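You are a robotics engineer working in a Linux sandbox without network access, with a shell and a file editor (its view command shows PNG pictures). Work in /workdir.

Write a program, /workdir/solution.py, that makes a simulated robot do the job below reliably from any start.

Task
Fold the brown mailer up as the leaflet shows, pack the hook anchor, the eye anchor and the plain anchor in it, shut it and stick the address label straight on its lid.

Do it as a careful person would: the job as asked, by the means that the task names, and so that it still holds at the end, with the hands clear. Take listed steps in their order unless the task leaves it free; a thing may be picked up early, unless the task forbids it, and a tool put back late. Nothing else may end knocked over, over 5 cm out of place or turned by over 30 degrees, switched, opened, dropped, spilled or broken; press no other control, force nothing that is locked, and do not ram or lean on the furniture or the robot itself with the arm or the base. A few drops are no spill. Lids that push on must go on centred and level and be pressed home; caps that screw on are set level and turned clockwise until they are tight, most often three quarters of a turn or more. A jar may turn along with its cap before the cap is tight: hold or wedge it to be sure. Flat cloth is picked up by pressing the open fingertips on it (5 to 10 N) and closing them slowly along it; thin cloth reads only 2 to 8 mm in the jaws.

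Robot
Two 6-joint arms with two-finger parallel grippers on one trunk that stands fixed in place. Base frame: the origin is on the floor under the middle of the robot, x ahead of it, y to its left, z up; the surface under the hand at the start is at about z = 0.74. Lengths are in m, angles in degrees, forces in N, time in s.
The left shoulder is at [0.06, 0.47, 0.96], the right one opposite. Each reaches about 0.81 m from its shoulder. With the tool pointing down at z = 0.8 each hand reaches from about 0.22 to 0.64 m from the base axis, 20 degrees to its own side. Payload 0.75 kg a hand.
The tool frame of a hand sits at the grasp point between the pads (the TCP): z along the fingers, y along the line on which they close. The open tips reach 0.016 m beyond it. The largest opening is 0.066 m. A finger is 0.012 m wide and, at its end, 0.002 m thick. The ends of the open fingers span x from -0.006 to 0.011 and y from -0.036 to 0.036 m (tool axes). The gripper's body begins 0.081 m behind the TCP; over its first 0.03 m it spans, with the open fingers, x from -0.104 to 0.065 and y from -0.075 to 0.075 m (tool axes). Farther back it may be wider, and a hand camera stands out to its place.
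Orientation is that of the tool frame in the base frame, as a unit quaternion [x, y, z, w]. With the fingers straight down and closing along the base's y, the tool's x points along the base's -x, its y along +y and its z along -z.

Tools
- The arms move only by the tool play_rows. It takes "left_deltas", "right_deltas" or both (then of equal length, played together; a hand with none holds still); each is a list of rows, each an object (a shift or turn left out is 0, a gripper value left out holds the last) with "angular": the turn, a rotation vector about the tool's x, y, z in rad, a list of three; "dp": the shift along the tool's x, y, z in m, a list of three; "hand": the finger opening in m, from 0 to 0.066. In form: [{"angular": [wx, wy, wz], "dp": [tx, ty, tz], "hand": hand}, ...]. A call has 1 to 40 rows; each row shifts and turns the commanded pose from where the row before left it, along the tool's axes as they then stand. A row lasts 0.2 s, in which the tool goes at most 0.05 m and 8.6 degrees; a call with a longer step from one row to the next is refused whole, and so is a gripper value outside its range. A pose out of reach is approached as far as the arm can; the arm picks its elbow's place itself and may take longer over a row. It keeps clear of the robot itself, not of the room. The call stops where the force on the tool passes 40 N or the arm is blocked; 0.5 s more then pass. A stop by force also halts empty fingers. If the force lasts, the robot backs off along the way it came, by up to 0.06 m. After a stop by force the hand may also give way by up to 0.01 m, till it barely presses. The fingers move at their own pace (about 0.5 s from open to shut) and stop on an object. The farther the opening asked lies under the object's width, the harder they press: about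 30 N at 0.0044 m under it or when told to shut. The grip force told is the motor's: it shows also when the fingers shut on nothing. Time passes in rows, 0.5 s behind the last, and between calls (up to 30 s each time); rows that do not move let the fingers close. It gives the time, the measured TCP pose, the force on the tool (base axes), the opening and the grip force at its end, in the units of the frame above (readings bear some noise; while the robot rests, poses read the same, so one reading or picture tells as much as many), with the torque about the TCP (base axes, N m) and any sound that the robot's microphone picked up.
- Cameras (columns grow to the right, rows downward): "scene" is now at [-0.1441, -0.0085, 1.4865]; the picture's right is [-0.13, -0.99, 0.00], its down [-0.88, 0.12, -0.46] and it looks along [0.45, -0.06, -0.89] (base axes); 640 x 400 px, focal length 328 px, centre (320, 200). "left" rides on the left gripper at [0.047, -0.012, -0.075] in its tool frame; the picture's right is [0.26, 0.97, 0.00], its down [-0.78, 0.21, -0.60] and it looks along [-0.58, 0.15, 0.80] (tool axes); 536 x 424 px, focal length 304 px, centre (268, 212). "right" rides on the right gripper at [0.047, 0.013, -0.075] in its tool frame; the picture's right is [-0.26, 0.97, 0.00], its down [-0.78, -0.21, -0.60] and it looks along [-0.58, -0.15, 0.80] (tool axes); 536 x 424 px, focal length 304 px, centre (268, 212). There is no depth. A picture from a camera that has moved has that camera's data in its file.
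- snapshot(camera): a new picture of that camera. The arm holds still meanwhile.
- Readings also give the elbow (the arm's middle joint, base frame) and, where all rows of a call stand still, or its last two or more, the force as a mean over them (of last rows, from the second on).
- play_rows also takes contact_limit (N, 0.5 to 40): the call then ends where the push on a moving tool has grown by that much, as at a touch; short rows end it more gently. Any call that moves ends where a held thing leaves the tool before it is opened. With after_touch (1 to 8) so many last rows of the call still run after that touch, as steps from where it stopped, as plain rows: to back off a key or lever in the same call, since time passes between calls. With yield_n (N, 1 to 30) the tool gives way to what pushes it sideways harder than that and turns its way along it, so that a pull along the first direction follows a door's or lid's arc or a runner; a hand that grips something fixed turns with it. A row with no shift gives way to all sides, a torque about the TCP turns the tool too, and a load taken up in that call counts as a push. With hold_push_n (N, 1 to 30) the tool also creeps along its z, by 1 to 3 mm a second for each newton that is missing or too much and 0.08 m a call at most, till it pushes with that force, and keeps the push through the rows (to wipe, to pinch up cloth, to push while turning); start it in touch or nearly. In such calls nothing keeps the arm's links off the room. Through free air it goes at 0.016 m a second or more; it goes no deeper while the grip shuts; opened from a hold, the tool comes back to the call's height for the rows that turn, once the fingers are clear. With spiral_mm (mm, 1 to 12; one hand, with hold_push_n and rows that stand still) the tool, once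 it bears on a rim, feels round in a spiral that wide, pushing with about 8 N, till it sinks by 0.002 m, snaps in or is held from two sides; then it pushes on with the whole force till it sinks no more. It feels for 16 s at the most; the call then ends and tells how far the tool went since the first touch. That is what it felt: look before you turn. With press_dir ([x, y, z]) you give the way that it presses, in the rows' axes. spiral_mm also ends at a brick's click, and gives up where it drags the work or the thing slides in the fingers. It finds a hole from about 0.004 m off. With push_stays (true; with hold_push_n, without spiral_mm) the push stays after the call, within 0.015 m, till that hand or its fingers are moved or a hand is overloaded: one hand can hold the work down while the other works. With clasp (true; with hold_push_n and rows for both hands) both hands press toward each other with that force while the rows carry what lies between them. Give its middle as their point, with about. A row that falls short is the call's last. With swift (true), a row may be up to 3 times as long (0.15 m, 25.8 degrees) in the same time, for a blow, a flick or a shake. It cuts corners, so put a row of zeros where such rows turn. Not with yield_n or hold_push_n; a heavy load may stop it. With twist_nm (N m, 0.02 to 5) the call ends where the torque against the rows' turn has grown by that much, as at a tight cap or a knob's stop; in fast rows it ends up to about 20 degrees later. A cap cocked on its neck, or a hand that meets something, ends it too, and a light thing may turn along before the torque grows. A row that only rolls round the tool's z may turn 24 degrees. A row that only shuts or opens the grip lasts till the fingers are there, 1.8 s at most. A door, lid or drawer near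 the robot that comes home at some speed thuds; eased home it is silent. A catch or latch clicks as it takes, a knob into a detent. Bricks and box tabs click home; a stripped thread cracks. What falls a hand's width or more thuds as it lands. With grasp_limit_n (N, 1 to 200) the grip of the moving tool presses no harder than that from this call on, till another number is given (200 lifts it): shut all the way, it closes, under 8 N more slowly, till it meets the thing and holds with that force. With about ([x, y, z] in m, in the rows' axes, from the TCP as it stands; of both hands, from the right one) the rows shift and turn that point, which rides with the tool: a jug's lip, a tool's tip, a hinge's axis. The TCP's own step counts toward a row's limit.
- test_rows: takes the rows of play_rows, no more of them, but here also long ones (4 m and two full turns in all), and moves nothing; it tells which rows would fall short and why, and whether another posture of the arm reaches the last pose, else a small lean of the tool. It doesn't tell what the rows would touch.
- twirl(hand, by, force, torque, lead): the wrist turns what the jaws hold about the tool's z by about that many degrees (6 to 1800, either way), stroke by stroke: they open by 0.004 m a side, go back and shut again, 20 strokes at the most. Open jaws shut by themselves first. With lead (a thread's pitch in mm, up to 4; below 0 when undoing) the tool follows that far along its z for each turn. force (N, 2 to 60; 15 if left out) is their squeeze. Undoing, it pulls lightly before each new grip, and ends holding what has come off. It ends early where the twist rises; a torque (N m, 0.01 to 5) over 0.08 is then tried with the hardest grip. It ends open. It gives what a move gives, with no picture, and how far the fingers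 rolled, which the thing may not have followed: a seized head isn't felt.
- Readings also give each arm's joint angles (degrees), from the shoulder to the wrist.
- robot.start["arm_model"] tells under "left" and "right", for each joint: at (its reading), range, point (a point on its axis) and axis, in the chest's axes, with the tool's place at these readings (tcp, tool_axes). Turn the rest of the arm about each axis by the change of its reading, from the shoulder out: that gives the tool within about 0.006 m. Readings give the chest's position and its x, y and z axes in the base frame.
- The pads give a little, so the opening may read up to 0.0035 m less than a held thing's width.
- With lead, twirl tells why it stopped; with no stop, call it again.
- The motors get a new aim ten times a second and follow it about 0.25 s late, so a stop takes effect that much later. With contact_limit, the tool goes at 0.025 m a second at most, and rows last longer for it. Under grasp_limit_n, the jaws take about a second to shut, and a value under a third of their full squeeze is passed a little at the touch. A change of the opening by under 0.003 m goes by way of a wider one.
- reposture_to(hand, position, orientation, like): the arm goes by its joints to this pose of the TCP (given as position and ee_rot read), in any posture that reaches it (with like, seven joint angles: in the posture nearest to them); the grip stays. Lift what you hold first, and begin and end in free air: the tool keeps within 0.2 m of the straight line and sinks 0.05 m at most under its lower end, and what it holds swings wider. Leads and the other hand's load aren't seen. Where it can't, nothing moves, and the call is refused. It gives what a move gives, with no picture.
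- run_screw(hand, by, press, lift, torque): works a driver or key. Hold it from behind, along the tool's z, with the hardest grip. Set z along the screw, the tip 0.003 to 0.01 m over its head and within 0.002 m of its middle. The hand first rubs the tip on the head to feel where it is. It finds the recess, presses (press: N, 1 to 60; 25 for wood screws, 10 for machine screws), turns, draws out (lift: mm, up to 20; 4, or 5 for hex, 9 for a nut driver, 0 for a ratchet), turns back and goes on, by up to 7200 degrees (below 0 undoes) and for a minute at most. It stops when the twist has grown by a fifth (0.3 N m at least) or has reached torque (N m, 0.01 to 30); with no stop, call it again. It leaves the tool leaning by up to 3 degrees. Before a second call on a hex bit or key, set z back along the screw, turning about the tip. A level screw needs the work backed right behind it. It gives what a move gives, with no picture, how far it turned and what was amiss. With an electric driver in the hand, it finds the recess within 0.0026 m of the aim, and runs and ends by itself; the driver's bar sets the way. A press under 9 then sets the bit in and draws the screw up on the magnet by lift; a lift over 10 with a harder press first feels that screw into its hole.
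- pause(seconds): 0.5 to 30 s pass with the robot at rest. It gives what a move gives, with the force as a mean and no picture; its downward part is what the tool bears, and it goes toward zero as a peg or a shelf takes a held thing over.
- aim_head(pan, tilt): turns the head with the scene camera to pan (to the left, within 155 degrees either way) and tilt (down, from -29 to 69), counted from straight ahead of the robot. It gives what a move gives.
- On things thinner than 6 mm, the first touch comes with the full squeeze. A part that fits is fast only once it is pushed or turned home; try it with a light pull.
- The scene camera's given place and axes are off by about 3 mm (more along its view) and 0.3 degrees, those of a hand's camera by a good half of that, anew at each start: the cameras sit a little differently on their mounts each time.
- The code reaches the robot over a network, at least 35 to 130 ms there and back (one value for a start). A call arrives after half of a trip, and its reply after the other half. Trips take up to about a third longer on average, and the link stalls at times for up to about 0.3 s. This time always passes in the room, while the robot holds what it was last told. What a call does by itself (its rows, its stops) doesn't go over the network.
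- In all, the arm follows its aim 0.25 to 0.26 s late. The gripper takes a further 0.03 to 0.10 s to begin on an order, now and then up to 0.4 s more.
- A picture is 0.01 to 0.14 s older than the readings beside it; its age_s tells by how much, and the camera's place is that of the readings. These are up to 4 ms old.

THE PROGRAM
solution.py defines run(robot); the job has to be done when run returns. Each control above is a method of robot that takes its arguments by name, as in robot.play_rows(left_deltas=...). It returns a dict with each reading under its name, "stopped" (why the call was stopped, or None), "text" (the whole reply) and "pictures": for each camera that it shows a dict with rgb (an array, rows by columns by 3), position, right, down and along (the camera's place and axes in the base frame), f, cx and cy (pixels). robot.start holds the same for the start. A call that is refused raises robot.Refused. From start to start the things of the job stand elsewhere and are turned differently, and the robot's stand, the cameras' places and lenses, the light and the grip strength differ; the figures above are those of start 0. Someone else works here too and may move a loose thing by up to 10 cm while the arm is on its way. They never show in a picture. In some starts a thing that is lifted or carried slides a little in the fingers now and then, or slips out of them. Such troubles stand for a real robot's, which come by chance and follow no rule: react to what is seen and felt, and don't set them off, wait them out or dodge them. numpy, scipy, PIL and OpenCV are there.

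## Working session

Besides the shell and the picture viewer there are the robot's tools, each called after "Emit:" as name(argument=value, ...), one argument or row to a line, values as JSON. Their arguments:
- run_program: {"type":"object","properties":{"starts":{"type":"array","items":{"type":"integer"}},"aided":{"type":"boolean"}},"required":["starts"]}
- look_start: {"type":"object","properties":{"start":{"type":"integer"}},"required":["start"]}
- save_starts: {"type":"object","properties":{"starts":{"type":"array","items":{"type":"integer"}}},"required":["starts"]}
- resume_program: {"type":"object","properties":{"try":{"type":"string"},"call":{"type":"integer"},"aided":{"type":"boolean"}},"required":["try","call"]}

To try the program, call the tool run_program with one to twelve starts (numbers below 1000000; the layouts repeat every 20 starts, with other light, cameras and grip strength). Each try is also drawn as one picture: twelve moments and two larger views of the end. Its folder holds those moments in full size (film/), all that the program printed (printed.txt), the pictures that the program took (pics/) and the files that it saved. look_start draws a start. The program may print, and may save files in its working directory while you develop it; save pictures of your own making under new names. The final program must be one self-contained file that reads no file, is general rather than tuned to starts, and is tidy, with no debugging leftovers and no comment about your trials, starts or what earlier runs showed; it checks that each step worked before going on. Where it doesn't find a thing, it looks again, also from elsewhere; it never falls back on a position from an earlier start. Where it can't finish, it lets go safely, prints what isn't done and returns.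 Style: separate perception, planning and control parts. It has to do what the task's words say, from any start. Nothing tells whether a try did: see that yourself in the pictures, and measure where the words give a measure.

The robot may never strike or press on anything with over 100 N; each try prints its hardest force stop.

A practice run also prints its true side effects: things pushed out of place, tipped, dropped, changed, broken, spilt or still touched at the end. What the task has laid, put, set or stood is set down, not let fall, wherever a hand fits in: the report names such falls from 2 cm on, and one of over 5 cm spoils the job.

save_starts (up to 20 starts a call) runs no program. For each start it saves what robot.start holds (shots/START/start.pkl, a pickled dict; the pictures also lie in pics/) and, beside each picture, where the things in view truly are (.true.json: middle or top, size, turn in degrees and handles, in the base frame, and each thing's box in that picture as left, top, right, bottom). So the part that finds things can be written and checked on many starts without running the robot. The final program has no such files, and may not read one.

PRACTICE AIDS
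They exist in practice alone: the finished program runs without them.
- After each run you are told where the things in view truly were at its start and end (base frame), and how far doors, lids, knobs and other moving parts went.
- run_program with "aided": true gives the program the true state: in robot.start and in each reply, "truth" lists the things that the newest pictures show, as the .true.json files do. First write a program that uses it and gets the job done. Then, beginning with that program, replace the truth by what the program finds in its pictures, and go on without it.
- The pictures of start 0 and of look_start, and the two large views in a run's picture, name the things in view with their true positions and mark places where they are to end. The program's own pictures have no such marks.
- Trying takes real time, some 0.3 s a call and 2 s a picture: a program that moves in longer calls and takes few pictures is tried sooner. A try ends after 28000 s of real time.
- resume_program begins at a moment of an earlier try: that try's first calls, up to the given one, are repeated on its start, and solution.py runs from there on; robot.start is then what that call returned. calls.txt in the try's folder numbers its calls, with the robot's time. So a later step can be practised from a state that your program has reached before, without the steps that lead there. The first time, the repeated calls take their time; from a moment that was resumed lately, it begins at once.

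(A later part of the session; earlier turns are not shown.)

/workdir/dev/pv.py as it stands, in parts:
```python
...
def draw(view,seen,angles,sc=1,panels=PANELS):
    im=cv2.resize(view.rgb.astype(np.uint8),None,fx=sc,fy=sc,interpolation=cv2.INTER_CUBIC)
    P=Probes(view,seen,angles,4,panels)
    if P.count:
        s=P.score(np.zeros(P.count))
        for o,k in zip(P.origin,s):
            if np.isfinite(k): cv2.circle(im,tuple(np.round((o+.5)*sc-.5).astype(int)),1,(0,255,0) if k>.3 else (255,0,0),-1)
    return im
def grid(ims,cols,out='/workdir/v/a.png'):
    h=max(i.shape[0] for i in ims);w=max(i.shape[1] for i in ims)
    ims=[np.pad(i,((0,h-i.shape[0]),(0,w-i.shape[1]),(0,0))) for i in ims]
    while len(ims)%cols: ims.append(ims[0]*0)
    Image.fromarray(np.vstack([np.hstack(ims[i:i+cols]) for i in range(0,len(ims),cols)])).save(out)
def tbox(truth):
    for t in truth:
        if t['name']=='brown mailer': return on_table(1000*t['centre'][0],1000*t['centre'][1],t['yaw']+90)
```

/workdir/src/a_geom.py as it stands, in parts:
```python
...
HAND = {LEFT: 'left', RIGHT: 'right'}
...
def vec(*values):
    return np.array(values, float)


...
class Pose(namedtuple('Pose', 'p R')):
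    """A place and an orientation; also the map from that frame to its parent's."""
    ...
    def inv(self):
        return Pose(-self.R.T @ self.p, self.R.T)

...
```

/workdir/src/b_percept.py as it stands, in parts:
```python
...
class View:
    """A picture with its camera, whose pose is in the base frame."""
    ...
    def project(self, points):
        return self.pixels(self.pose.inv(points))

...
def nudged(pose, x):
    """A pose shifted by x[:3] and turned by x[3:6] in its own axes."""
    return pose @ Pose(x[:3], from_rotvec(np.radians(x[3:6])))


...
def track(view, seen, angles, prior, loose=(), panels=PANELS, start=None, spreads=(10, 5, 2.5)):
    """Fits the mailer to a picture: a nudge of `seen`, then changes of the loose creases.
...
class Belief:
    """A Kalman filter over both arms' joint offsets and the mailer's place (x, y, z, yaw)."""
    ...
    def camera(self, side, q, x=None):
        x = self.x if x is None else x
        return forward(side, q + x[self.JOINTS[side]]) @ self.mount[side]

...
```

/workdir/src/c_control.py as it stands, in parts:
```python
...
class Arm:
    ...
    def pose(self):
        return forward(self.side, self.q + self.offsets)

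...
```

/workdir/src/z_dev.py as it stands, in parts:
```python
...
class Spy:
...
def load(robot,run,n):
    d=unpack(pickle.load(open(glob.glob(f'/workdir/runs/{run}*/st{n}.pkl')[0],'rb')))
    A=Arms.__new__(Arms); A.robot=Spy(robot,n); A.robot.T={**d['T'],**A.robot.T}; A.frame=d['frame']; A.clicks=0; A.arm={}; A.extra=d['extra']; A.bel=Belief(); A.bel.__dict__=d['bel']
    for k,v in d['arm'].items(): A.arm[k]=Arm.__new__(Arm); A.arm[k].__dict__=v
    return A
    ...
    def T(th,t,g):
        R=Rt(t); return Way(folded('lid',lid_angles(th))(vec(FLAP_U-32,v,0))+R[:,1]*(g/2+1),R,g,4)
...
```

```bash
cd /workdir && for r in 029 031 043 045 049 050 051 052; do echo "=== $r"; awk '/^def run\(robot\)/{f=1} f' runs/${r}_start18/solution.py; done
```

```text
=== 029
def run(robot):
    A=load(robot,'018',12)
    drag2(A,on_table(340,25,0))
    save(A,'P1')
    A.move(RIGHT,Way(vec(-80,-118,70)))
    hold(A,LEFT,25,30,gap=0,back=lean(V,35),closing=V)
    nip(A,RIGHT,vec(-80,-148,0),-V,25,closing=-1,tag='ear')
    rebox(A); log(A,'nipped'); save(A)
    side=RIGHT; ear=('ear',FRONT,side); out=-V; hinge=vec(-80,-95,1.5)
    def Rr(th,ph,psi): return folded(ear,{'front':th,ear:ph}).R@tool(cos(psi)*side*V-sin(psi)*U,Z)
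    def G(th,ph,psi): return folded(ear,{'front':th,ear:ph})(vec(-80,side*118,1.5)),Rr(th,ph,psi)
    R=Rr(15,45,15); g=36; off=R[:,1]*g/2
    s=hinge+65*out+off
    A.move(side,Way(s+110*Z,None,g),grasp_limit_n=200)
    A.reposture(side,s+90*Z,R,vec(46,28,136,127,32,-65)); print(A.arm[side].q); A.arm[side].bias[3:]=0
    A.move(side,Way(s+50*Z,R),Way(s+14*Z),learn=True)
    look(A,side)
    go(A,side,Way(s+5*Z,R),learn=True,tag='low')
    go(A,side,Way(s+0.5*Z,speed=3),Way(hinge+48*out+off+0.5*Z,speed=3),tag='under')
    def P(a,r): return hinge+r*(cos(a)*out+sin(a)*Z)+1.5*(sin(a)*out-cos(a)*Z)+off
    go(A,side,*[Way(P(a,r),speed=6) for a,r in ((15,45),(30,38),(45,24))],tag='scoop')
    go(A,side,Way(G(0,48,15)[0],gap=4,speed=4),Way(*G(15,45,15),gap=0,speed=4),Way(),Way(),tag='pinch')
    snap(A,'right','pinch'); save(A,'pinched')
    for a in ((30,44,25),(50,32,35),(70,20,45),(90,-4,55),(110,-20,55),(130,-28,55),(156,-28,55)):
        go(A,side,Way(*G(*a),speed=4),tag=str(a))
    A.wait(6); snap(A,'scene','s150'); snap(A,'right','r150'); log(A,'held',[side])
    go(A,side,*[Way(*G(*a),speed=6) for a in ((130,-25,55),(110,-15,55),(90,0,55))],tag='back')
    p,R=G(90,0,55)
    go(A,side,Way(gap=30),Way(),Way(p-50*R[:,2],speed=10),tag='out')
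    snap(A,'scene','end'); log(A,'end'); save(A,'end')
=== 031
def run(robot):
    A=load(robot,'029',48)
    side=RIGHT
    A.move(side,Way(vec(0,-150,130)))
    A.reposture(side,vec(80,-118,80),tool(Z,V),NORMAL); A.arm[side].bias[3:]=0
    unhold(A,LEFT,30); hold(A,LEFT,5,20,gap=0,back=lean(V,20),closing=V)
    nip(A,RIGHT,vec(80,-148,0),-V,25,closing=-1,tag='ear')
    ear=('ear',BACK,side); out=-V; hinge=vec(80,-95,1.5)
    def Rr(th,ph,psi=35): return folded(ear,{'back':th,ear:ph}).R@tool(cos(psi)*side*V+sin(psi)*U,Z)
    def G(th,ph): return folded(ear,{'back':th,ear:ph})(vec(80,side*118,1.5)),Rr(th,ph)
    R=Rr(25,45); g=36; off=R[:,1]*g/2
    s=hinge+65*out+off
    A.move(side,Way(s+110*Z,None,g),grasp_limit_n=200)
    A.reposture(side,s+90*Z,R,vec(30,50,80,-130,-70,150)); A.arm[side].bias[3:]=0
    A.move(side,Way(s+50*Z,R),Way(s+14*Z),learn=True)
    look(A,side)
    go(A,side,Way(s+5*Z,R),learn=True,tag='low')
    def P(a,r): return hinge+r*(cos(a)*out+sin(a)*Z)+1.5*(sin(a)*out-cos(a)*Z)+off
    go(A,side,Way(s+0.5*Z,speed=3),Way(hinge+48*out+off+0.5*Z,speed=3),*[Way(P(a,r),speed=6) for a,r in ((15,45),(30,38),(45,24))],tag='scoop')
    go(A,side,Way(G(0,48)[0],gap=4,speed=4),Way(*G(20,42),gap=0,speed=4),Way(),Way(),tag='pinch')
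    go(A,side,Way(*G(50,18),speed=4),tag='50')
    unhold(A,LEFT,40); hold(A,LEFT,-20,204,gap=0,back=lean(V,10),closing=V)
    go(A,side,*[Way(*G(*a),speed=4) for a in ((70,5),(90,0),(110,-5),(130,-15),(140,-20),(155,-28))],tag='155')
    A.wait(6); snap(A,'scene','s150'); log(A,'held',[side])
    go(A,side,*[Way(*G(th,ph),speed=6) for th,ph in ((130,-15),(110,-5),(90,0))],tag='back')
    p,R=G(90,0)
    go(A,side,Way(gap=30),Way(),Way(p-50*R[:,2],speed=10),tag='out')
    rebox(A,1,.5); log(A,'walls'); save(A,'walls')
    R=ori(side,0,50,0)
    A.move(side,Way(vec(85,-165,55),R,0),Way(ear_pt(BACK,side,-10,20)),learn=True)
    look(A,side)
    go(A,side,*[Way(ear_pt(BACK,side,ph,o),R,speed=8) for ph,o in ((0,14),(20,10),(45,6),(70,4),(95,4))],tag='push1')
    go(A,side,Way(ear_pt(BACK,side,50,12)),Way(vec(20,-175,80)),tag='out')
    R=ori(side,80,30,0)
    A.reposture(side,vec(10,-150,90),R,NORMAL); A.arm[side].bias[3:]=0
    A.move(side,Way(ear_pt(BACK,side,35,14,z=70),R),learn=True)
    look(A,side)
    for aa in (((35,14),(70,10),(100,8)),((130,8),),((155,6),)): go(A,side,*[Way(ear_pt(BACK,side,ph,o),R,speed=8) for ph,o in aa],tag='push2')
    A.wait(4); log(A)
    go(A,side,*[Way(ear_pt(BACK,side,ph,o),R,speed=12) for ph,o in ((130,8),(100,8),(75,10))],Way(ear_pt(BACK,side,75,10,z=75)),tag='free')
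    R=ori(side,70,10,0)
    A.move(side,Way(ear_pt(FRONT,side,-10,16,z=75),R),learn=True)
    look(A,side)
    for aa in (((-10,16),(10,15),(30,16),(60,16),(90,16)),((125,20),),((155,18),)): go(A,side,*[Way(ear_pt(FRONT,side,ph,o),R,speed=8) for ph,o in aa],tag='push')
    A.wait(4); log(A)
    go(A,side,*[Way(ear_pt(FRONT,side,ph,o),R,speed=12) for ph,o in ((125,20),(100,18),(75,18))],Way(ear_pt(FRONT,side,75,18,z=75)),tag='free')
    rebox(A,1,.5); log(A,'ears'); save(A,'ears')
=== 043
def run(robot):
    A=load(robot,'042',136)
    side=RIGHT
    unhold(A,LEFT,130)
    shove(A,side,on_table(345,-90,0))
    A.move(side,Way(vec(-8,-50,110),tool(lean(-V,20),-V),OPEN),learn=True); look(A,side)
    hold(A,RIGHT,-8,-30,gap=0,back=lean(-V,20),closing=-V); save(A,'right done')
    side=LEFT
    nip(A,side,vec(-6,218.5,0),V,38,closing=-1)
    A.reposture(side,vec(60,200,130),ori(side,0,45,-60),FLIP)
    fold_ear(A,BACK,side)
    A.move(side,Way(vec(0,190,90)))
    fold_ear(A,FRONT,side); save(A,'ears')
    A.move(side,Way(vec(-8,190,90)))
    scoop_side(A,side); save(A,'scooped')
    roll_side(A,side); seat(A,side); unhold(A,RIGHT,110); snap(A,'scene','rolled'); log(A); save(A,'rolled')
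=== 045
def run(robot):
    A=load(robot,'043',174)
    side=LEFT
    roll_side(A,side)
    unhold(A,RIGHT,130)
    A.move(side,Way(gap=0),Way(),Way())
    carry(A,side,on_table(385,-15,0))
    go(A,side,Way(gap=26),Way(),Way(vec(-8,side*95,85),speed=15),tag='up')
    seat2(A); save(A,'seated')
    A.move(LEFT,Way(vec(-8,270,170)))
    A.move(RIGHT,Way(vec(-30,-200,130)),Way(vec(20,-300,130),tool(Z,-U)))
    snap(A,'scene')
    for n,a in (('hook',(27,-2,25)),('eye',(-17,-2,0)),('plain',(5,44,13))):
        pack_one(A,n,*a)
    snap(A,'scene','packed'); save(A,'packed')
=== 049
def run(robot):
    A=load(robot,'045',192)
    A.move(LEFT,Way(vec(-8,270,170)))
    A.move(RIGHT,Way(vec(-30,-200,130)),Way(vec(20,-300,130),tool(Z,-U)))
    rebox(A)
    for n,a in (('hook',(29,14,25)),('eye',(-14,14,0)),('plain',(8,35,13))):
        pack_one(A,n,*a)
    A.play({s:[Way(vec(20,s*200,180),ori(s,0,10,0),OPEN)] for s in HAND}); rebox(A); save(A,'packed')
    wings1(A); rebox(A); save(A,'wings1')
    A.move(LEFT,Way(vec(20,220,200),ori(LEFT,0,30,0)))
    flap1(A); save(A,'flap1')
    flap2(A); rebox(A); save(A,'flap2')
    wings2(A); rebox(A); log(A); save(A,'wings2')
    A.move(LEFT,Way(vec(20,220,200),ori(LEFT,0,30,0)))
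    shut(A); A.wait(5); snap(A,'scene','shut'); log(A); save(A,'shut')
=== 050
def run(robot):
    A=load(robot,'049',241); rebox(A)
    A.move(RIGHT,Way(vec(20,-130,230),ori(RIGHT,0,30,0)))
    wings2(A); rebox(A); log(A); save(A,'wings2')
    A.move(LEFT,Way(vec(20,220,200),ori(LEFT,0,30,0)))
    shut(A); A.wait(5); snap(A,'scene','shut'); log(A); A.wait(30); snap(A,'scene'); log(A); print(A.robot.T['brown mailer lid']); save(A,'shut')
=== 051
def run(robot):
    A=load(robot,'050',269); rebox(A); snap(A,'scene')
    t=A.robot.T['address label']; c=A.frame.inv(1000*vec(*t['centre'])); d=A.frame.R.T@vec(cos(t['yaw']+90),sin(t['yaw']+90),0)
    dip=33; R=tool(-cos(dip)*d+sin(dip)*Z,-Z); side=LEFT
    A.reposture(side,c-70*d+50*Z,R,vec(48,33,116,98,-59,53))
    A.move(side,Way(c-60*d+10*Z,R,OPEN),learn=True); snap(A,'left','p0'); A.move(RIGHT,Way(vec(60,60,130),tool(lean(-V,55),-U),OPEN))
    go(A,side,Way(c-45*d,R,30,8),learn=True); snap(A,'left','p1')
    go(A,side,Way(c-28*d,speed=5),learn=True); snap(A,'left','p2')
    go(A,side,Way(gap=0),Way(),Way(),tag='pinch'); snap(A,'left','p3'); snap(A,'right','r3'); lab(A)
    for k,(b,z) in enumerate(((30,12),(36,28),(46,48),(60,70))):
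        go(A,side,Way(c-b*d+z*Z,speed=5),carrying=True); snap(A,'left',f'q{k}'); snap(A,'right',f'rq{k}'); lab(A)
    save(A,'peeled')
=== 052
def run(robot):
    A=load(robot,'051',294); side=LEFT; v=-20; top=59.5
    dip=32; R=tool(-cos(dip)*U+sin(dip)*Z,-Z); Rr=ori(RIGHT,-15,38,0)
    A.move(RIGHT,Way(vec(30,-85,110),Rr,OPEN))
    go(A,side,Way(vec(-11,150,140),R),Way(vec(-11,v-3,125)),learn=True,carrying=True); snap(A,'right','s0'); snap(A,'left','t0'); lab(A)
    go(A,side,Way(vec(-11,v-3,110),speed=6),learn=True,carrying=True); snap(A,'right','s1'); lab(A)
    for k,(u,z) in enumerate(((-11,99),(-17,88),(-21,77),(-23,67))):
        go(A,side,Way(vec(u,v-3,z),speed=3),carrying=True); snap(A,'right',f's{k+2}'); lab(A)
    A.move(RIGHT,Way(vec(25,v,75),Rr,0,15),learn=True)
    go(A,RIGHT,Way(vec(25,v,top),speed=4),Way(force=-8*Z),Way(),tag='dab')
    go(A,RIGHT,Way(force=0*Z),Way(vec(15,v,68),speed=6),Way(vec(2,v,66)),Way(vec(2,v,top),speed=4),Way(force=-10*Z),Way(),tag='dab'); snap(A,'left','t1'); lab(A); save(A,'held')
    p=A.goal(side).p
    go(A,side,Way(p+4*R[:,1]*-1,gap=8),Way(),tag='open'); snap(A,'left','t2'); lab(A)
    for k,b in enumerate((8,18,35)):
        go(A,side,Way(p-4*R[:,1]-b*U+0.3*max(b-15,0)*Z,speed=3)); snap(A,'left',f't{k+3}'); lab(A)
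    go(A,side,Way(vec(-50,60,130)))
    go(A,RIGHT,Way(force=0*Z),Way(vec(10,v,80),speed=8),Way(vec(35,-75,110),gap=OPEN)); snap(A,'right','s9'); lab(A); save(A,'laid')
```

```bash
cd /workdir && ls runs/052_start18 runs/052_start18/film; cat mont.py; cat runs/052_start18/printed.txt | tail -40; cd runs/052_start18 && python3 ../../mont.py /tmp/m.png 3 0.8 s0.png s2.png s4.png s5.png t1.png s9.png
```

```text
runs/052_start18:
calls.txt
film
film.png
pics
printed.txt
s0.pkl
s0.png
s1.pkl
s1.png
s2.pkl
s2.png
s3.pkl
s3.png
s4.pkl
s4.png
s5.pkl
s5.png
s9.pkl
s9.png
solution.py
st312.pkl
st323.pkl
t0.pkl
t0.png
t1.pkl
t1.png
t2.pkl
t2.png
t3.pkl
t3.png
t4.pkl
t4.png
t5.pkl
t5.png

runs/052_start18/film:
00_648s.png
01_648s.png
02_648s.png
03_682s.png
04_682s.png
05_682s.png
06_682s.png
07_682s.png
08_682s.png
09_702s.png
10_702s.png
11_702s.png
import sys
from PIL import Image
def mont(files,out,cols=2,scale=1.0,crop=None):
    ims=[Image.open(f).convert('RGB') for f in files]
    if crop: ims=[i.crop(crop) for i in ims]
    ims=[i.resize((int(i.width*scale),int(i.height*scale)),Image.LANCZOS) for i in ims]
    w=max(i.width for i in ims);h=max(i.height for i in ims)
    rows=(len(ims)+cols-1)//cols
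    M=Image.new('RGB',(w*cols,h*rows))
    for k,i in enumerate(ims): M.paste(i,((k%cols)*w,(k//cols)*h))
    M.save(out)
if __name__=='__main__':
    mont(sys.argv[4:],sys.argv[1],int(sys.argv[2]),float(sys.argv[3]))
296  l(-15,-22,121) e(-4,1,-4) F(-3,12,2) w0.0 | B=91 Lid=91 T~88 lw=99 rw~99
   label  True [  6.7 -20.8 104.4] [55. 80.  0.] -92.0 37 [0.821, 0.869] feeder [0.53, 0.324] -59.0
299  l(-9,-22,109) e(2,1,-1) F(0,-2,4) w0.0 | B=91 Lid=91 T=88 lw~99 rw=99
   label  True [ 12.7 -20.6  91.4] [55. 80.  0.] -91.0 37 [0.809, 0.856] feeder [0.53, 0.324] -59.0
301  l(-11,-23,98) e(-0,-0,-1) F(-0,0,3) w0.0 | B=91 Lid=91 T=88 lw~99 rw=99
   label  True [ 10.8 -21.6  82.4] [55. 80.  0.] -92.0 35 [0.801, 0.845] feeder [0.53, 0.324] -59.0
303  l(-17,-23,87) e(-0,0,-1) F(1,-2,4) w0.0 | B=91 Lid=91 T=88 lw~99 rw=99
   label  True [  8.7 -20.7  76.4] [55. 80.  0.] -92.0 24 [0.801, 0.834] feeder [0.53, 0.324] -59.0
305  l(-21,-22,76) e(0,1,-1) F(0,-2,4) w0.0 | B=91 Lid=91 T=88 lw~99 rw=99
   label  True [  5.7 -19.8  71.4] [55. 80.  0.] -92.0 13 [0.801, 0.823] feeder [0.53, 0.324] -59.0
307  l(-23,-21,66) e(0,2,-1) F(-2,10,7) w0.0 | B=91 Lid=91 T=89 lw~99 rw=99
   label  True [  4.7 -19.8  65.4] [55. 80.  0.] -92.0 3 [0.799, 0.813] feeder [0.53, 0.324] -59.0
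310 dab r(25,-18,64) e(-0,2,4) F(-3,-0,12) w0.1 | B=91 Lid=91 T=88 lw~99 rw=99
311 dab r(5,-18,63) e(3,2,3) F(3,5,12) w0.1 | B=91 Lid=91 T=88 lw~99 rw=98
   label  True [  4.7 -19.8  64.4] [55. 80.  0.] -92.0 2 [0.798, 0.813] feeder [0.53, 0.324] -59.0
## checkpoint 312 held
313 open l(-21,-21,67) e(-0,2,-4) F(1,-3,-6) w8.2 | B=91 Lid=91 T=88 lw~99 rw=98
   label  True [  3.7 -19.9  64.4] [55. 80.  0.] -92.0 2 [0.798, 0.811] feeder [0.53, 0.324] -59.0
315  l(-30,-18,64) e(-1,5,-7) F(2,-4,-6) w8.2 | B=91 Lid=91 T=88 lw~99 rw=98
   label  True [  2.7 -19.9  60.4] [55. 80.  0.] -92.0 2 [0.798, 0.804] feeder [0.53, 0.324] -59.0
317  l(-39,-20,66) e(-0,3,-5) F(4,-13,-7) w8.2 | B=91 Lid=91 T=88 lw~99 rw=98
   label  True [  2.7 -19.9  58.4] [55. 80.  0.] -92.0 2 [0.797, 0.801] feeder [0.53, 0.324] -59.0
319  l(-56,-21,71) e(-0,2,-5) F(3,-11,-7) w8.2 | B=91 Lid=91 T=88 lw~99 rw=98
   label  True [  2.7 -19.9  58.4] [55. 80.  0.] -92.0 2 [0.797, 0.801] feeder [0.53, 0.324] -59.0
321  l(-49,61,129) e(1,1,-1) F(2,-9,-4) w8.2 | B=91 Lid=91 T=88 lw~99 rw=98
322  r(37,-78,109) e(2,-3,-1) F(9,6,-4) w66.0 | B=91 Lid=91 T=88 lw~99 rw=98
   label  True [  2.7 -19.9  58.4] [55. 80.  0.] -92.0 2 [0.797, 0.801] feeder [0.53, 0.324] -59.0
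## checkpoint 323 laid
```

View /tmp/m.png

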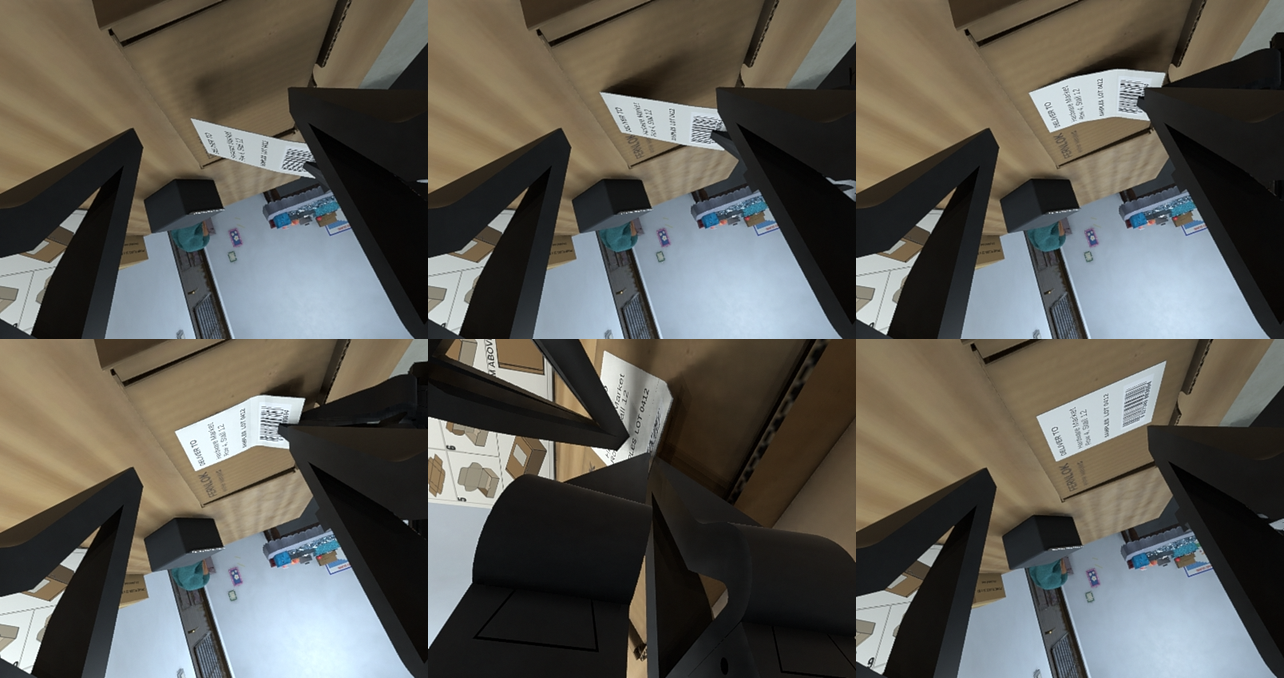

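```bash
cd /workdir && ls shots/0 shots/0/pics; ls *.png 2>/dev/null | head -30; python3 mont.py /tmp/m.png 3 0.85 shots/{0,1,2,3,5,10}/pics/000_scene.png; python3 - <<'E'
import json,glob,pickle,numpy as np
for n in range(20):
    s=pickle.load(open(f'shots/{n}/start.pkl','rb'))
    t=json.load(open(glob.glob(f'shots/{n}/pics/*scene*.true.json')[0]))
    t=t if isinstance(t,list) else t.get('things',t)
    d={x['name']:x for x in t}
    f=lambda k:('%4d %4d %4d'%(1000*d[k]['centre'][0],1000*d[k]['centre'][1],d[k].get('yaw',0))) if k in d else '      --      '
    print(n,'M',f('brown mailer'),'F',f('label feeder'),'Lb',f('address label'),'H',f('hook anchor'),'L',(1000*np.array(s['left_position'])).round(),'R',(1000*np.array(s['right_position'])).round(),s['head pan, tilt'],round(s['pictures']['scene']['f']))
print([k for k in d if 'mailer' not in k])
E
```

```text
shots/0:
pics
start.pkl

shots/0/pics:
000_left.json
000_left.png
000_left.true.json
000_right.json
000_right.png
000_right.true.json
000_scene.json
000_scene.png
000_scene.true.json
0 M  329   23 -116 F       --       Lb  513  257  -82 H  398 -319  -89 L [ 284.   56. 1039.] R [ 373. -316. 1076.] [-7.7, 62.7] 328
1 M  250  -57  -83 F       --       Lb  419  263  -95 H  346 -369  -90 L [ 352.   34. 1019.] R [ 355. -446. 1010.] [-13.9, 61.1] 294
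2 M  304  -33 -114 F       --       Lb  463  268  -92 H  342 -365  -84 L [ 288.   28. 1062.] R [ 355. -274. 1013.] [6.8, 52.9] 272
3 M  285 -124  -71 F       --       Lb  383  292  -90 H  452 -336  -99 L [ 353.   10. 1010.] R [ 445. -365. 1047.] [-14.4, 62.5] 267
4 M  264  -36  -83 F       --       Lb  406  279  -88 H  346 -369  -90 L [ 352.   23. 1027.] R [ 419. -398. 1051.] [5.0, 65.2] 328
5 M  300  -77  -81 F       --       Lb  382  304 -102 H  305 -387 -176 L [288. -17. 995.] R [ 297. -393. 1022.] [-16.4, 68.2] 245
6 M  348   49  -81 F       --       Lb  434  255  -65 H  396 -319  -90 L [ 276.   86. 1077.] R [ 366. -256.  985.] [-4.7, 56.9] 290
7 M  323   -1 -104 F       --       Lb  490  299 -118 H  396 -319  -90 L [343.  85. 990.] R [ 323. -266. 1070.] [2.2, 62.4] 251
8 M  357    3  -96 F       --       Lb  437  296 -114 H  396 -369  -90 L [ 348.   54. 1018.] R [ 399. -272. 1061.] [1.7, 64.0] 293
9 M  341   50  -73 F       --       Lb  469  300  -86 H  396 -319  -90 L [342.  90. 988.] R [ 396. -254. 1055.] [-14.8, 46.5] 301
10 M  461   -1  125 F       --       Lb  428  286 -109 H  344 -371  -88 L [ 286.   46. 1057.] R [ 441. -398. 1025.] [9.2, 61.7] 278
11 M  325   35  -82 F       --       Lb  494  303  -85 H  396 -319  -90 L [347.  60. 973.] R [ 367. -197.  970.] [-9.0, 54.6] 293
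12 M  310   18  -84 F       --       Lb  512  290  -96 H  396 -319  -90 L [ 351.   41. 1022.] R [ 320. -270. 1078.] [-5.7, 64.3] 286
13 M  346  -23 -105 F       --       Lb  460  323 -117 H  396 -319  -90 L [340.  94. 969.] R [ 414. -375. 1031.] [8.4, 48.8] 263
14 M  303  -48  -66 F       --       Lb  436  296 -123 H  346 -369  -90 L [352.  27. 985.] R [ 410. -359.  974.] [-11.5, 57.7] 318
15 M  320  -47  -75 F       --       Lb  394  270  -88 H  382 -371  -89 L [ 289.   16. 1043.] R [ 383. -378. 1001.] [2.7, 58.1] 266
16 M  335   20  -83 F       --       Lb  395  322  -98 H  628 -264  100 L [345.  71. 968.] R [ 436. -280. 1008.] [10.2, 60.9] 314
17 M  291  -71  -81 F       --       Lb  414  286 -103 H  418 -313  -93 L [ 288.   12. 1039.] R [ 313. -314.  995.] [-14.7, 52.6] 277
18 M  323   -7  -89 F       --       Lb  493  302  -59 H  396 -319  -90 L [ 342.   87. 1017.] R [ 356. -290. 1070.] [8.9, 47.0] 262
19 M  255  -74  -95 F  473  260  -91 Lb  430  260  -91 H  346 -319  -90 L [349.  49. 971.] R [ 381. -316. 1069.] [-1.9, 60.5] 262
['hook anchor', 'eye anchor', 'plain anchor', 'address label', 'label feeder', 'orange sample tray']
```

View /tmp/m.png

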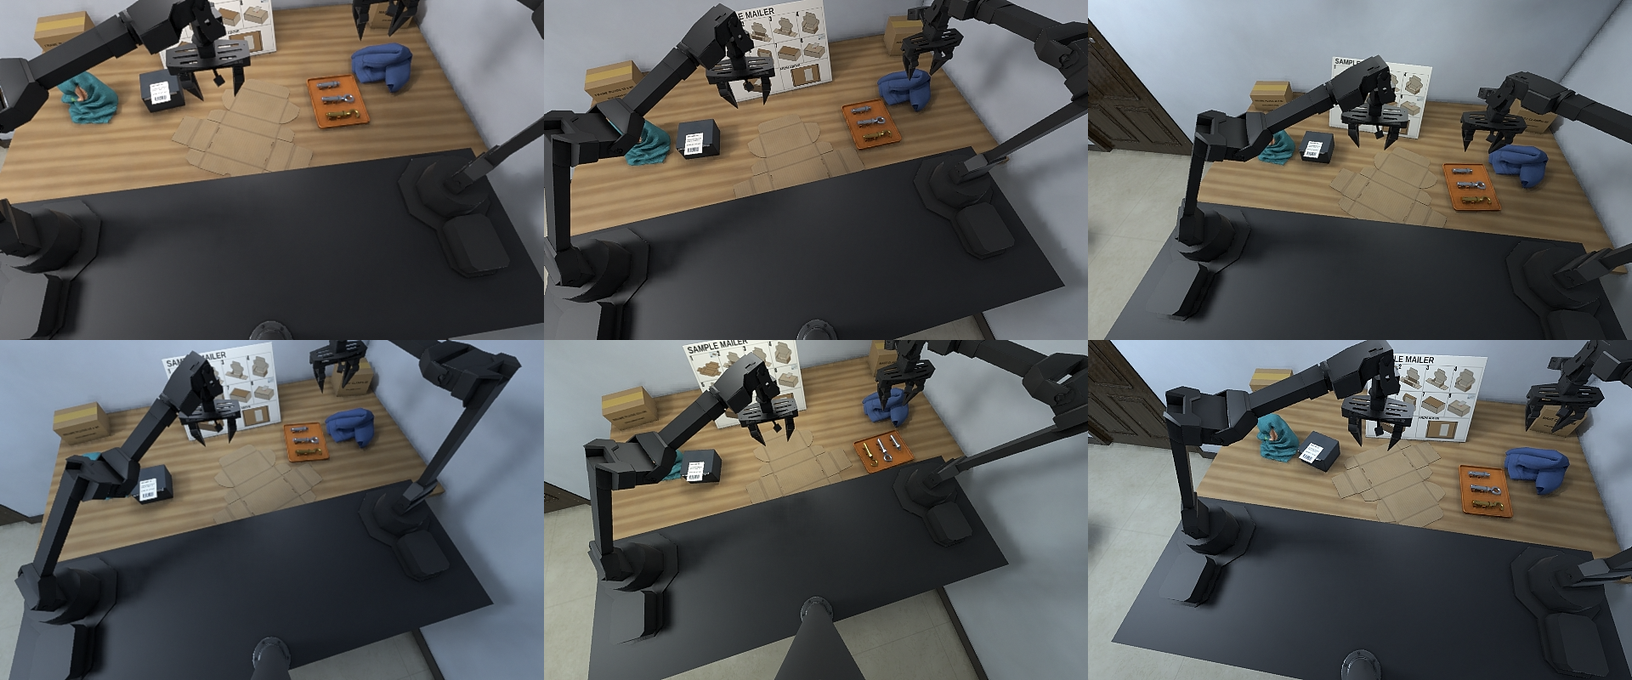

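```bash
cd /workdir && cat dev/pv.py mk.sh dev/clear.py; for r in 029 031 042 043 045 049 050; do echo $r $(cd runs/${r}_start18; ls *.png | grep -v film | tr '\n' ' '); done; grep -h look runs/0{29,31,42,43,45,49}_start18/printed.txt
```

```text
import sys,pickle,time,glob,json
from PIL import Image
for f in ('a_geom','b_percept','c_control'): exec(open(f'/workdir/src/{f}.py').read())
np.set_printoptions(precision=1,suppress=True,linewidth=200)
DQ18={LEFT:vec(-0.06,-0.24,0.36,1.01,-0.74,3.28),RIGHT:vec(0.38,0.39,-0.31,-1.88,0.39,1.56)}
def draw(view,seen,angles,sc=1,panels=PANELS):
    im=cv2.resize(view.rgb.astype(np.uint8),None,fx=sc,fy=sc,interpolation=cv2.INTER_CUBIC)
    P=Probes(view,seen,angles,4,panels)
    if P.count:
        s=P.score(np.zeros(P.count))
        for o,k in zip(P.origin,s):
            if np.isfinite(k): cv2.circle(im,tuple(np.round((o+.5)*sc-.5).astype(int)),1,(0,255,0) if k>.3 else (255,0,0),-1)
    return im
def grid(ims,cols,out='/workdir/v/a.png'):
    h=max(i.shape[0] for i in ims);w=max(i.shape[1] for i in ims)
    ims=[np.pad(i,((0,h-i.shape[0]),(0,w-i.shape[1]),(0,0))) for i in ims]
    while len(ims)%cols: ims.append(ims[0]*0)
    Image.fromarray(np.vstack([np.hstack(ims[i:i+cols]) for i in range(0,len(ims),cols)])).save(out)
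def tbox(truth):
    for t in truth:
        if t['name']=='brown mailer': return on_table(1000*t['centre'][0],1000*t['centre'][1],t['yaw']+90)
#!/bin/bash
cd /workdir; cat src/a_geom.py src/b_percept.py src/c_control.py src/z_dev.py - > solution.py
# offline clearance checker
import sys; sys.path.insert(0,'/workdir/src')
exec(open('/workdir/src/a_geom.py').read()); exec(open('/workdir/src/c_control.py').read())
np.set_printoptions(precision=1,suppress=True,linewidth=200)
def poly_pts(o,step=4):
    lo,hi=o.min(0),o.max(0); g=np.stack(np.meshgrid(np.arange(lo[0],hi[0],step),np.arange(lo[1],hi[1],step)),-1).reshape(-1,2)
    c=o.astype(np.float32); g=g[[cv2.pointPolygonTest(c,(float(a),float(b)),False)>=0 for a,b in g]]
    e=np.vstack([np.linspace(a,b,int(np.linalg.norm(b-a)/2)+2) for a,b in zip(o,np.roll(o,-1,0))])
    P=np.vstack([g,e]); return np.c_[P,np.full(len(P),1.5)]
PTS={n:poly_pts(p.outline) for n,p in PANELS.items()}
BOXES={'rail':((-34.5,25.5),(-75,75),(92,122)),'housing':((-106.5,-30),(-35,35),(100,150)),'cam':((25,60),(-25,25),(80,104)),'body':((-34,30),(-45,45),(122,216))}
def gdist(P,g,smin=0):
    x,y,s=P[:,0],abs(P[:,1])-g/2,-P[:,2]; D={}
    D['finger']=np.max([smin-s,s-92,(abs(x)-5-.36*s)*.94,abs(x)-30,.096*np.maximum(s-10,0)-y,(y-2-.46*s)*.91,y-30],0)
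    for n,b in BOXES.items():
        d=np.stack([np.maximum(r[0]-c,c-r[1]) for r,c in zip(b,(x,P[:,1],s))]); D[n]=np.where(d.max(0)>0,np.linalg.norm(np.maximum(d,0),axis=0),d.max(0))
    return D
def gpts(g):
    P=[]
    for s in np.arange(0,93,6.):
        for sg in (1,-1):
            for a in (1,0,-1):
                w=min(30,5+.36*s); P+=[(a*w,sg*(g/2+.096*max(s-10,0)),-s),(a*w,sg*(g/2+min(30,2+.46*s)),-s)]
    for b in BOXES.values():
        G=np.stack(np.meshgrid(*[np.linspace(r[0],r[1],int((r[1]-r[0])/12)+2) for r in b]),-1).reshape(-1,3)*[1,1,-1]; P+=list(G)
    return np.array(P)
def nm(n): return n if isinstance(n,str) else n[0]+''.join('+' if k>0 else '-' for k in n[1:])
Q0={1:vec(40,20,90,0,60,40),-1:vec(40,20,90,0,60,40)}
def check(side,p,R,g,angles={},box=on_table(320,0,0),other=None,lim=12,smin=6,q0=None,show=True,tag=''):
    T=Pose(np.asarray(p,float),R); out={}
    for n in PANELS:
        D=gdist(T.inv(folded(n,angles)(PTS[n])),g,smin)
        k=min(D,key=lambda k:D[k].min()); out[nm(n)+':'+k]=D[k].min()-1.5
    G=gpts(g); far=G[:,2]<-30; W=(box@T)(G)
    out['table']=W[far,2].min()-TABLE
    out['plate']=np.maximum(W[:,0]-180,W[:,2]-830).min()
    out['tray']=np.max([W[:,1]+230,W[:,2]-np.where(W[:,1]<-255,775,757),240-W[:,0]],0).min()
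    out['feeder']=np.max([190-W[:,1],W[:,2]-817,345-W[:,0]],0).min()
    if other is not None:
        D=gdist(T.inv(Pose(np.asarray(other[0],float),other[1])(gpts(other[2]))),g); out['other']=min(d.min() for d in D.values())-10
    q=inverse(side,box@T,Q0[side] if q0 is None else q0)
    if show: print(tag,np.round(p),'q',None if q is None else np.round(q).astype(int),' '.join(f'{k}={v:.0f}' for k,v in out.items() if v<lim))
    return out,q
029 end.png pinch.png r150.png s150.png v21.png v30.png
031 s150.png v55.png v63.png v78.png v83.png v90.png
042 v121.png
043 rolled.png v142.png v146.png v153.png v160.png v167.png v178.png
045 eye_in.png hook_in.png packed.png plain_in.png v178.png v188.png v189.png
049 eye_in.png flap1.png flap2.png hook_in.png plain_in.png shut.png tucked.png v226.png v227.png w2left.png w2right.png wings1.png wings2.png
050 shut.png w2left.png w2right.png wings2.png
21 look r 0.76 133 tipshift [ 1.5 -0.6  0.3] box-true [-0.1 -1.8  0.1] -0.5
30 look r 0.69 93 tipshift [2.4 1.  0.1] box-true [-0.3 -1.7  0.1] -0.7
55 look r 0.69 124 tipshift [0.8 0.3 0.8] box-true [-0.2 -4.1  0.3] 0.0
63 look r 0.68 106 tipshift [ 0.8 -0.9 -0.5] box-true [ 0.4 -4.1  0.1] -0.1
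78 look r 0.60 35 tipshift [ 0.  -0.8 -1. ] box-true [-0.6 -0.4  0.3] 0.3
83 look r 0.47 41 tipshift [0. 0. 0.] box-true [ 0.4 -0.4  0.3] 0.3
90 look r 0.56 62 tipshift [-3.3  3.3 -0.6] box-true [-2.5 -0.3 -0.1] -0.3
121 look r 0.66 65 tipshift [2.  0.  0.2] box-true [-1.8 -2.   0.2] 0.0
142 look r 0.50 115 tipshift [6.2 1.9 0.2] box-true [-1.4 -3.7  0.3] 0.3
146 look l 0.63 88 tipshift [-2.8 -1.7 -0.5] box-true [-0.6 -2.7  0.3] -0.4
153 look l 0.63 86 tipshift [-14.1   6.5  -0.9] box-true [-0.8 -1.9  0.2] 0.0
160 look l 0.62 51 tipshift [0.6 1.7 0.1] box-true [-0.5 -3.5  0.4] 0.3
167 look l 0.66 95 tipshift [-1.4 -1.8  0.3] box-true [-0.1 -0.9  0.4] -0.0
178 look l 0.70 62 tipshift [-0.   0.7  0.2] box-true [ 1.  -2.2  0.4] 0.3
178 look l 0.70 66 tipshift [-3.4  1.   0.3] box-true [ 1.2 -3.1  0.6] -0.2
188 look l 0.48 81 tipshift [0. 0. 0.] box-true [ 2.  -8.   0.6] 0.0
189 look r 0.46 64 tipshift [0. 0. 0.] box-true [ 2.  -8.   0.6] 0.0
226 look l 0.35 129 tipshift [0. 0. 0.] box-true [0.  0.  0.6] 0.0
227 look r 0.42 89 tipshift [0. 0. 0.] box-true [0.  0.  0.6] 0.0
```

```bash
cd /workdir && cat >> dev/pv.py <<'E'
SH={'front wall':'front','back wall':'back','lid':'lid','tuck flap':'flap','left front ear':('ear',-1,1),'right front ear':('ear',-1,-1),'left back ear':('ear',1,1),'right back ear':('ear',1,-1),'left outer wall':('outer',1),'right outer wall':('outer',-1),'left wall top':('top',1),'right wall top':('top',-1),'left inner wall':('inner',1),'right inner wall':('inner',-1),'left lid wing':('wing',1),'right lid wing':('wing',-1)}
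def unpack(x):
    if isinstance(x,tuple) and len(x)==3 and isinstance(x[0],str) and x[0]=='POSE': return Pose(x[1],x[2])
    if isinstance(x,dict): return {k:unpack(v) for k,v in x.items()}
    return x
def shot(name):
    r,n=name.split('/'); d=pickle.load(open(glob.glob(f'/workdir/runs/{r}_*/{n}.pkl')[0],'rb'))
    v=View(d['pic']); B=Belief(); B.__dict__=unpack(d['bel']); T=d['T']
    B.angles={v_:T['brown mailer '+k]['now'] for k,v_ in SH.items() if 'brown mailer '+k in T}
    box=tbox(T.values()); side=None
    for s in HAND:
        if np.linalg.norm(B.camera(s,d['q'][s]).p-v.pose.p)<60: side=s
    cam=v.pose if side is None else B.camera(side,d['q'][side])
    return v,B,box,side,cam,d
E
cat > dev/o1.py <<'E'
exec(open('/workdir/dev/pv.py').read())
ims=[]
for n in sys.argv[2:]:
    v,B,box,side,cam,d=shot(n)
    seen=cam.inv@box
    f=track(v,seen,B.angles,np.diag(vec(4,4,2,1,1,1.5)**2))
    print(n,side,round(f.score,2),f.pieces,f.x)
    im=draw(v,nudged(seen,f.x),B.angles,1 if side else 3)
    if not side:
        c=(v.project(box(60*Z))*3).astype(int); im=im[max(c[1]-212,0):c[1]+212,c[0]-268:c[0]+268]
    ims.append(im)
grid(ims,int(sys.argv[1]))
E
python3 dev/o1.py 3 045/v188 045/v189 049/v226 049/v227 050/w2left 049/wings1 045/packed 050/wings2 050/shut
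```

```text
045/v188 1 0.47 78 [ 0.3 -0.5  3.  -3.2  0.4  1.1]
045/v189 -1 0.4 69 [ 0.2  7.7  2.5  2.5  0.1 -0.9]
049/v226 1 0.39 141 [18.9 -4.6  3.2 -3.1 -3.   3.8]
049/v227 -1 0.44 107 [ 9.8 -8.5 -1.8 -0.2 -1.7 -1.4]
050/w2left 1 0.67 54 [ 1.6 -3.7  0.4  1.1  0.1 -0.2]
049/wings1 None 0.71 6 [ 1.9  0.   0.3  0.   0.  -0. ]
045/packed None 0.7 1 [ 1.   0.   0.2  0.   0.  -0.2]
050/wings2 None 0.0 0 [ 0.  0.  0. -0.  0. -0.]
050/shut None 0.62 27 [-1.3 -0.7 -0.3  0.1 -0.1 -0.1]
```

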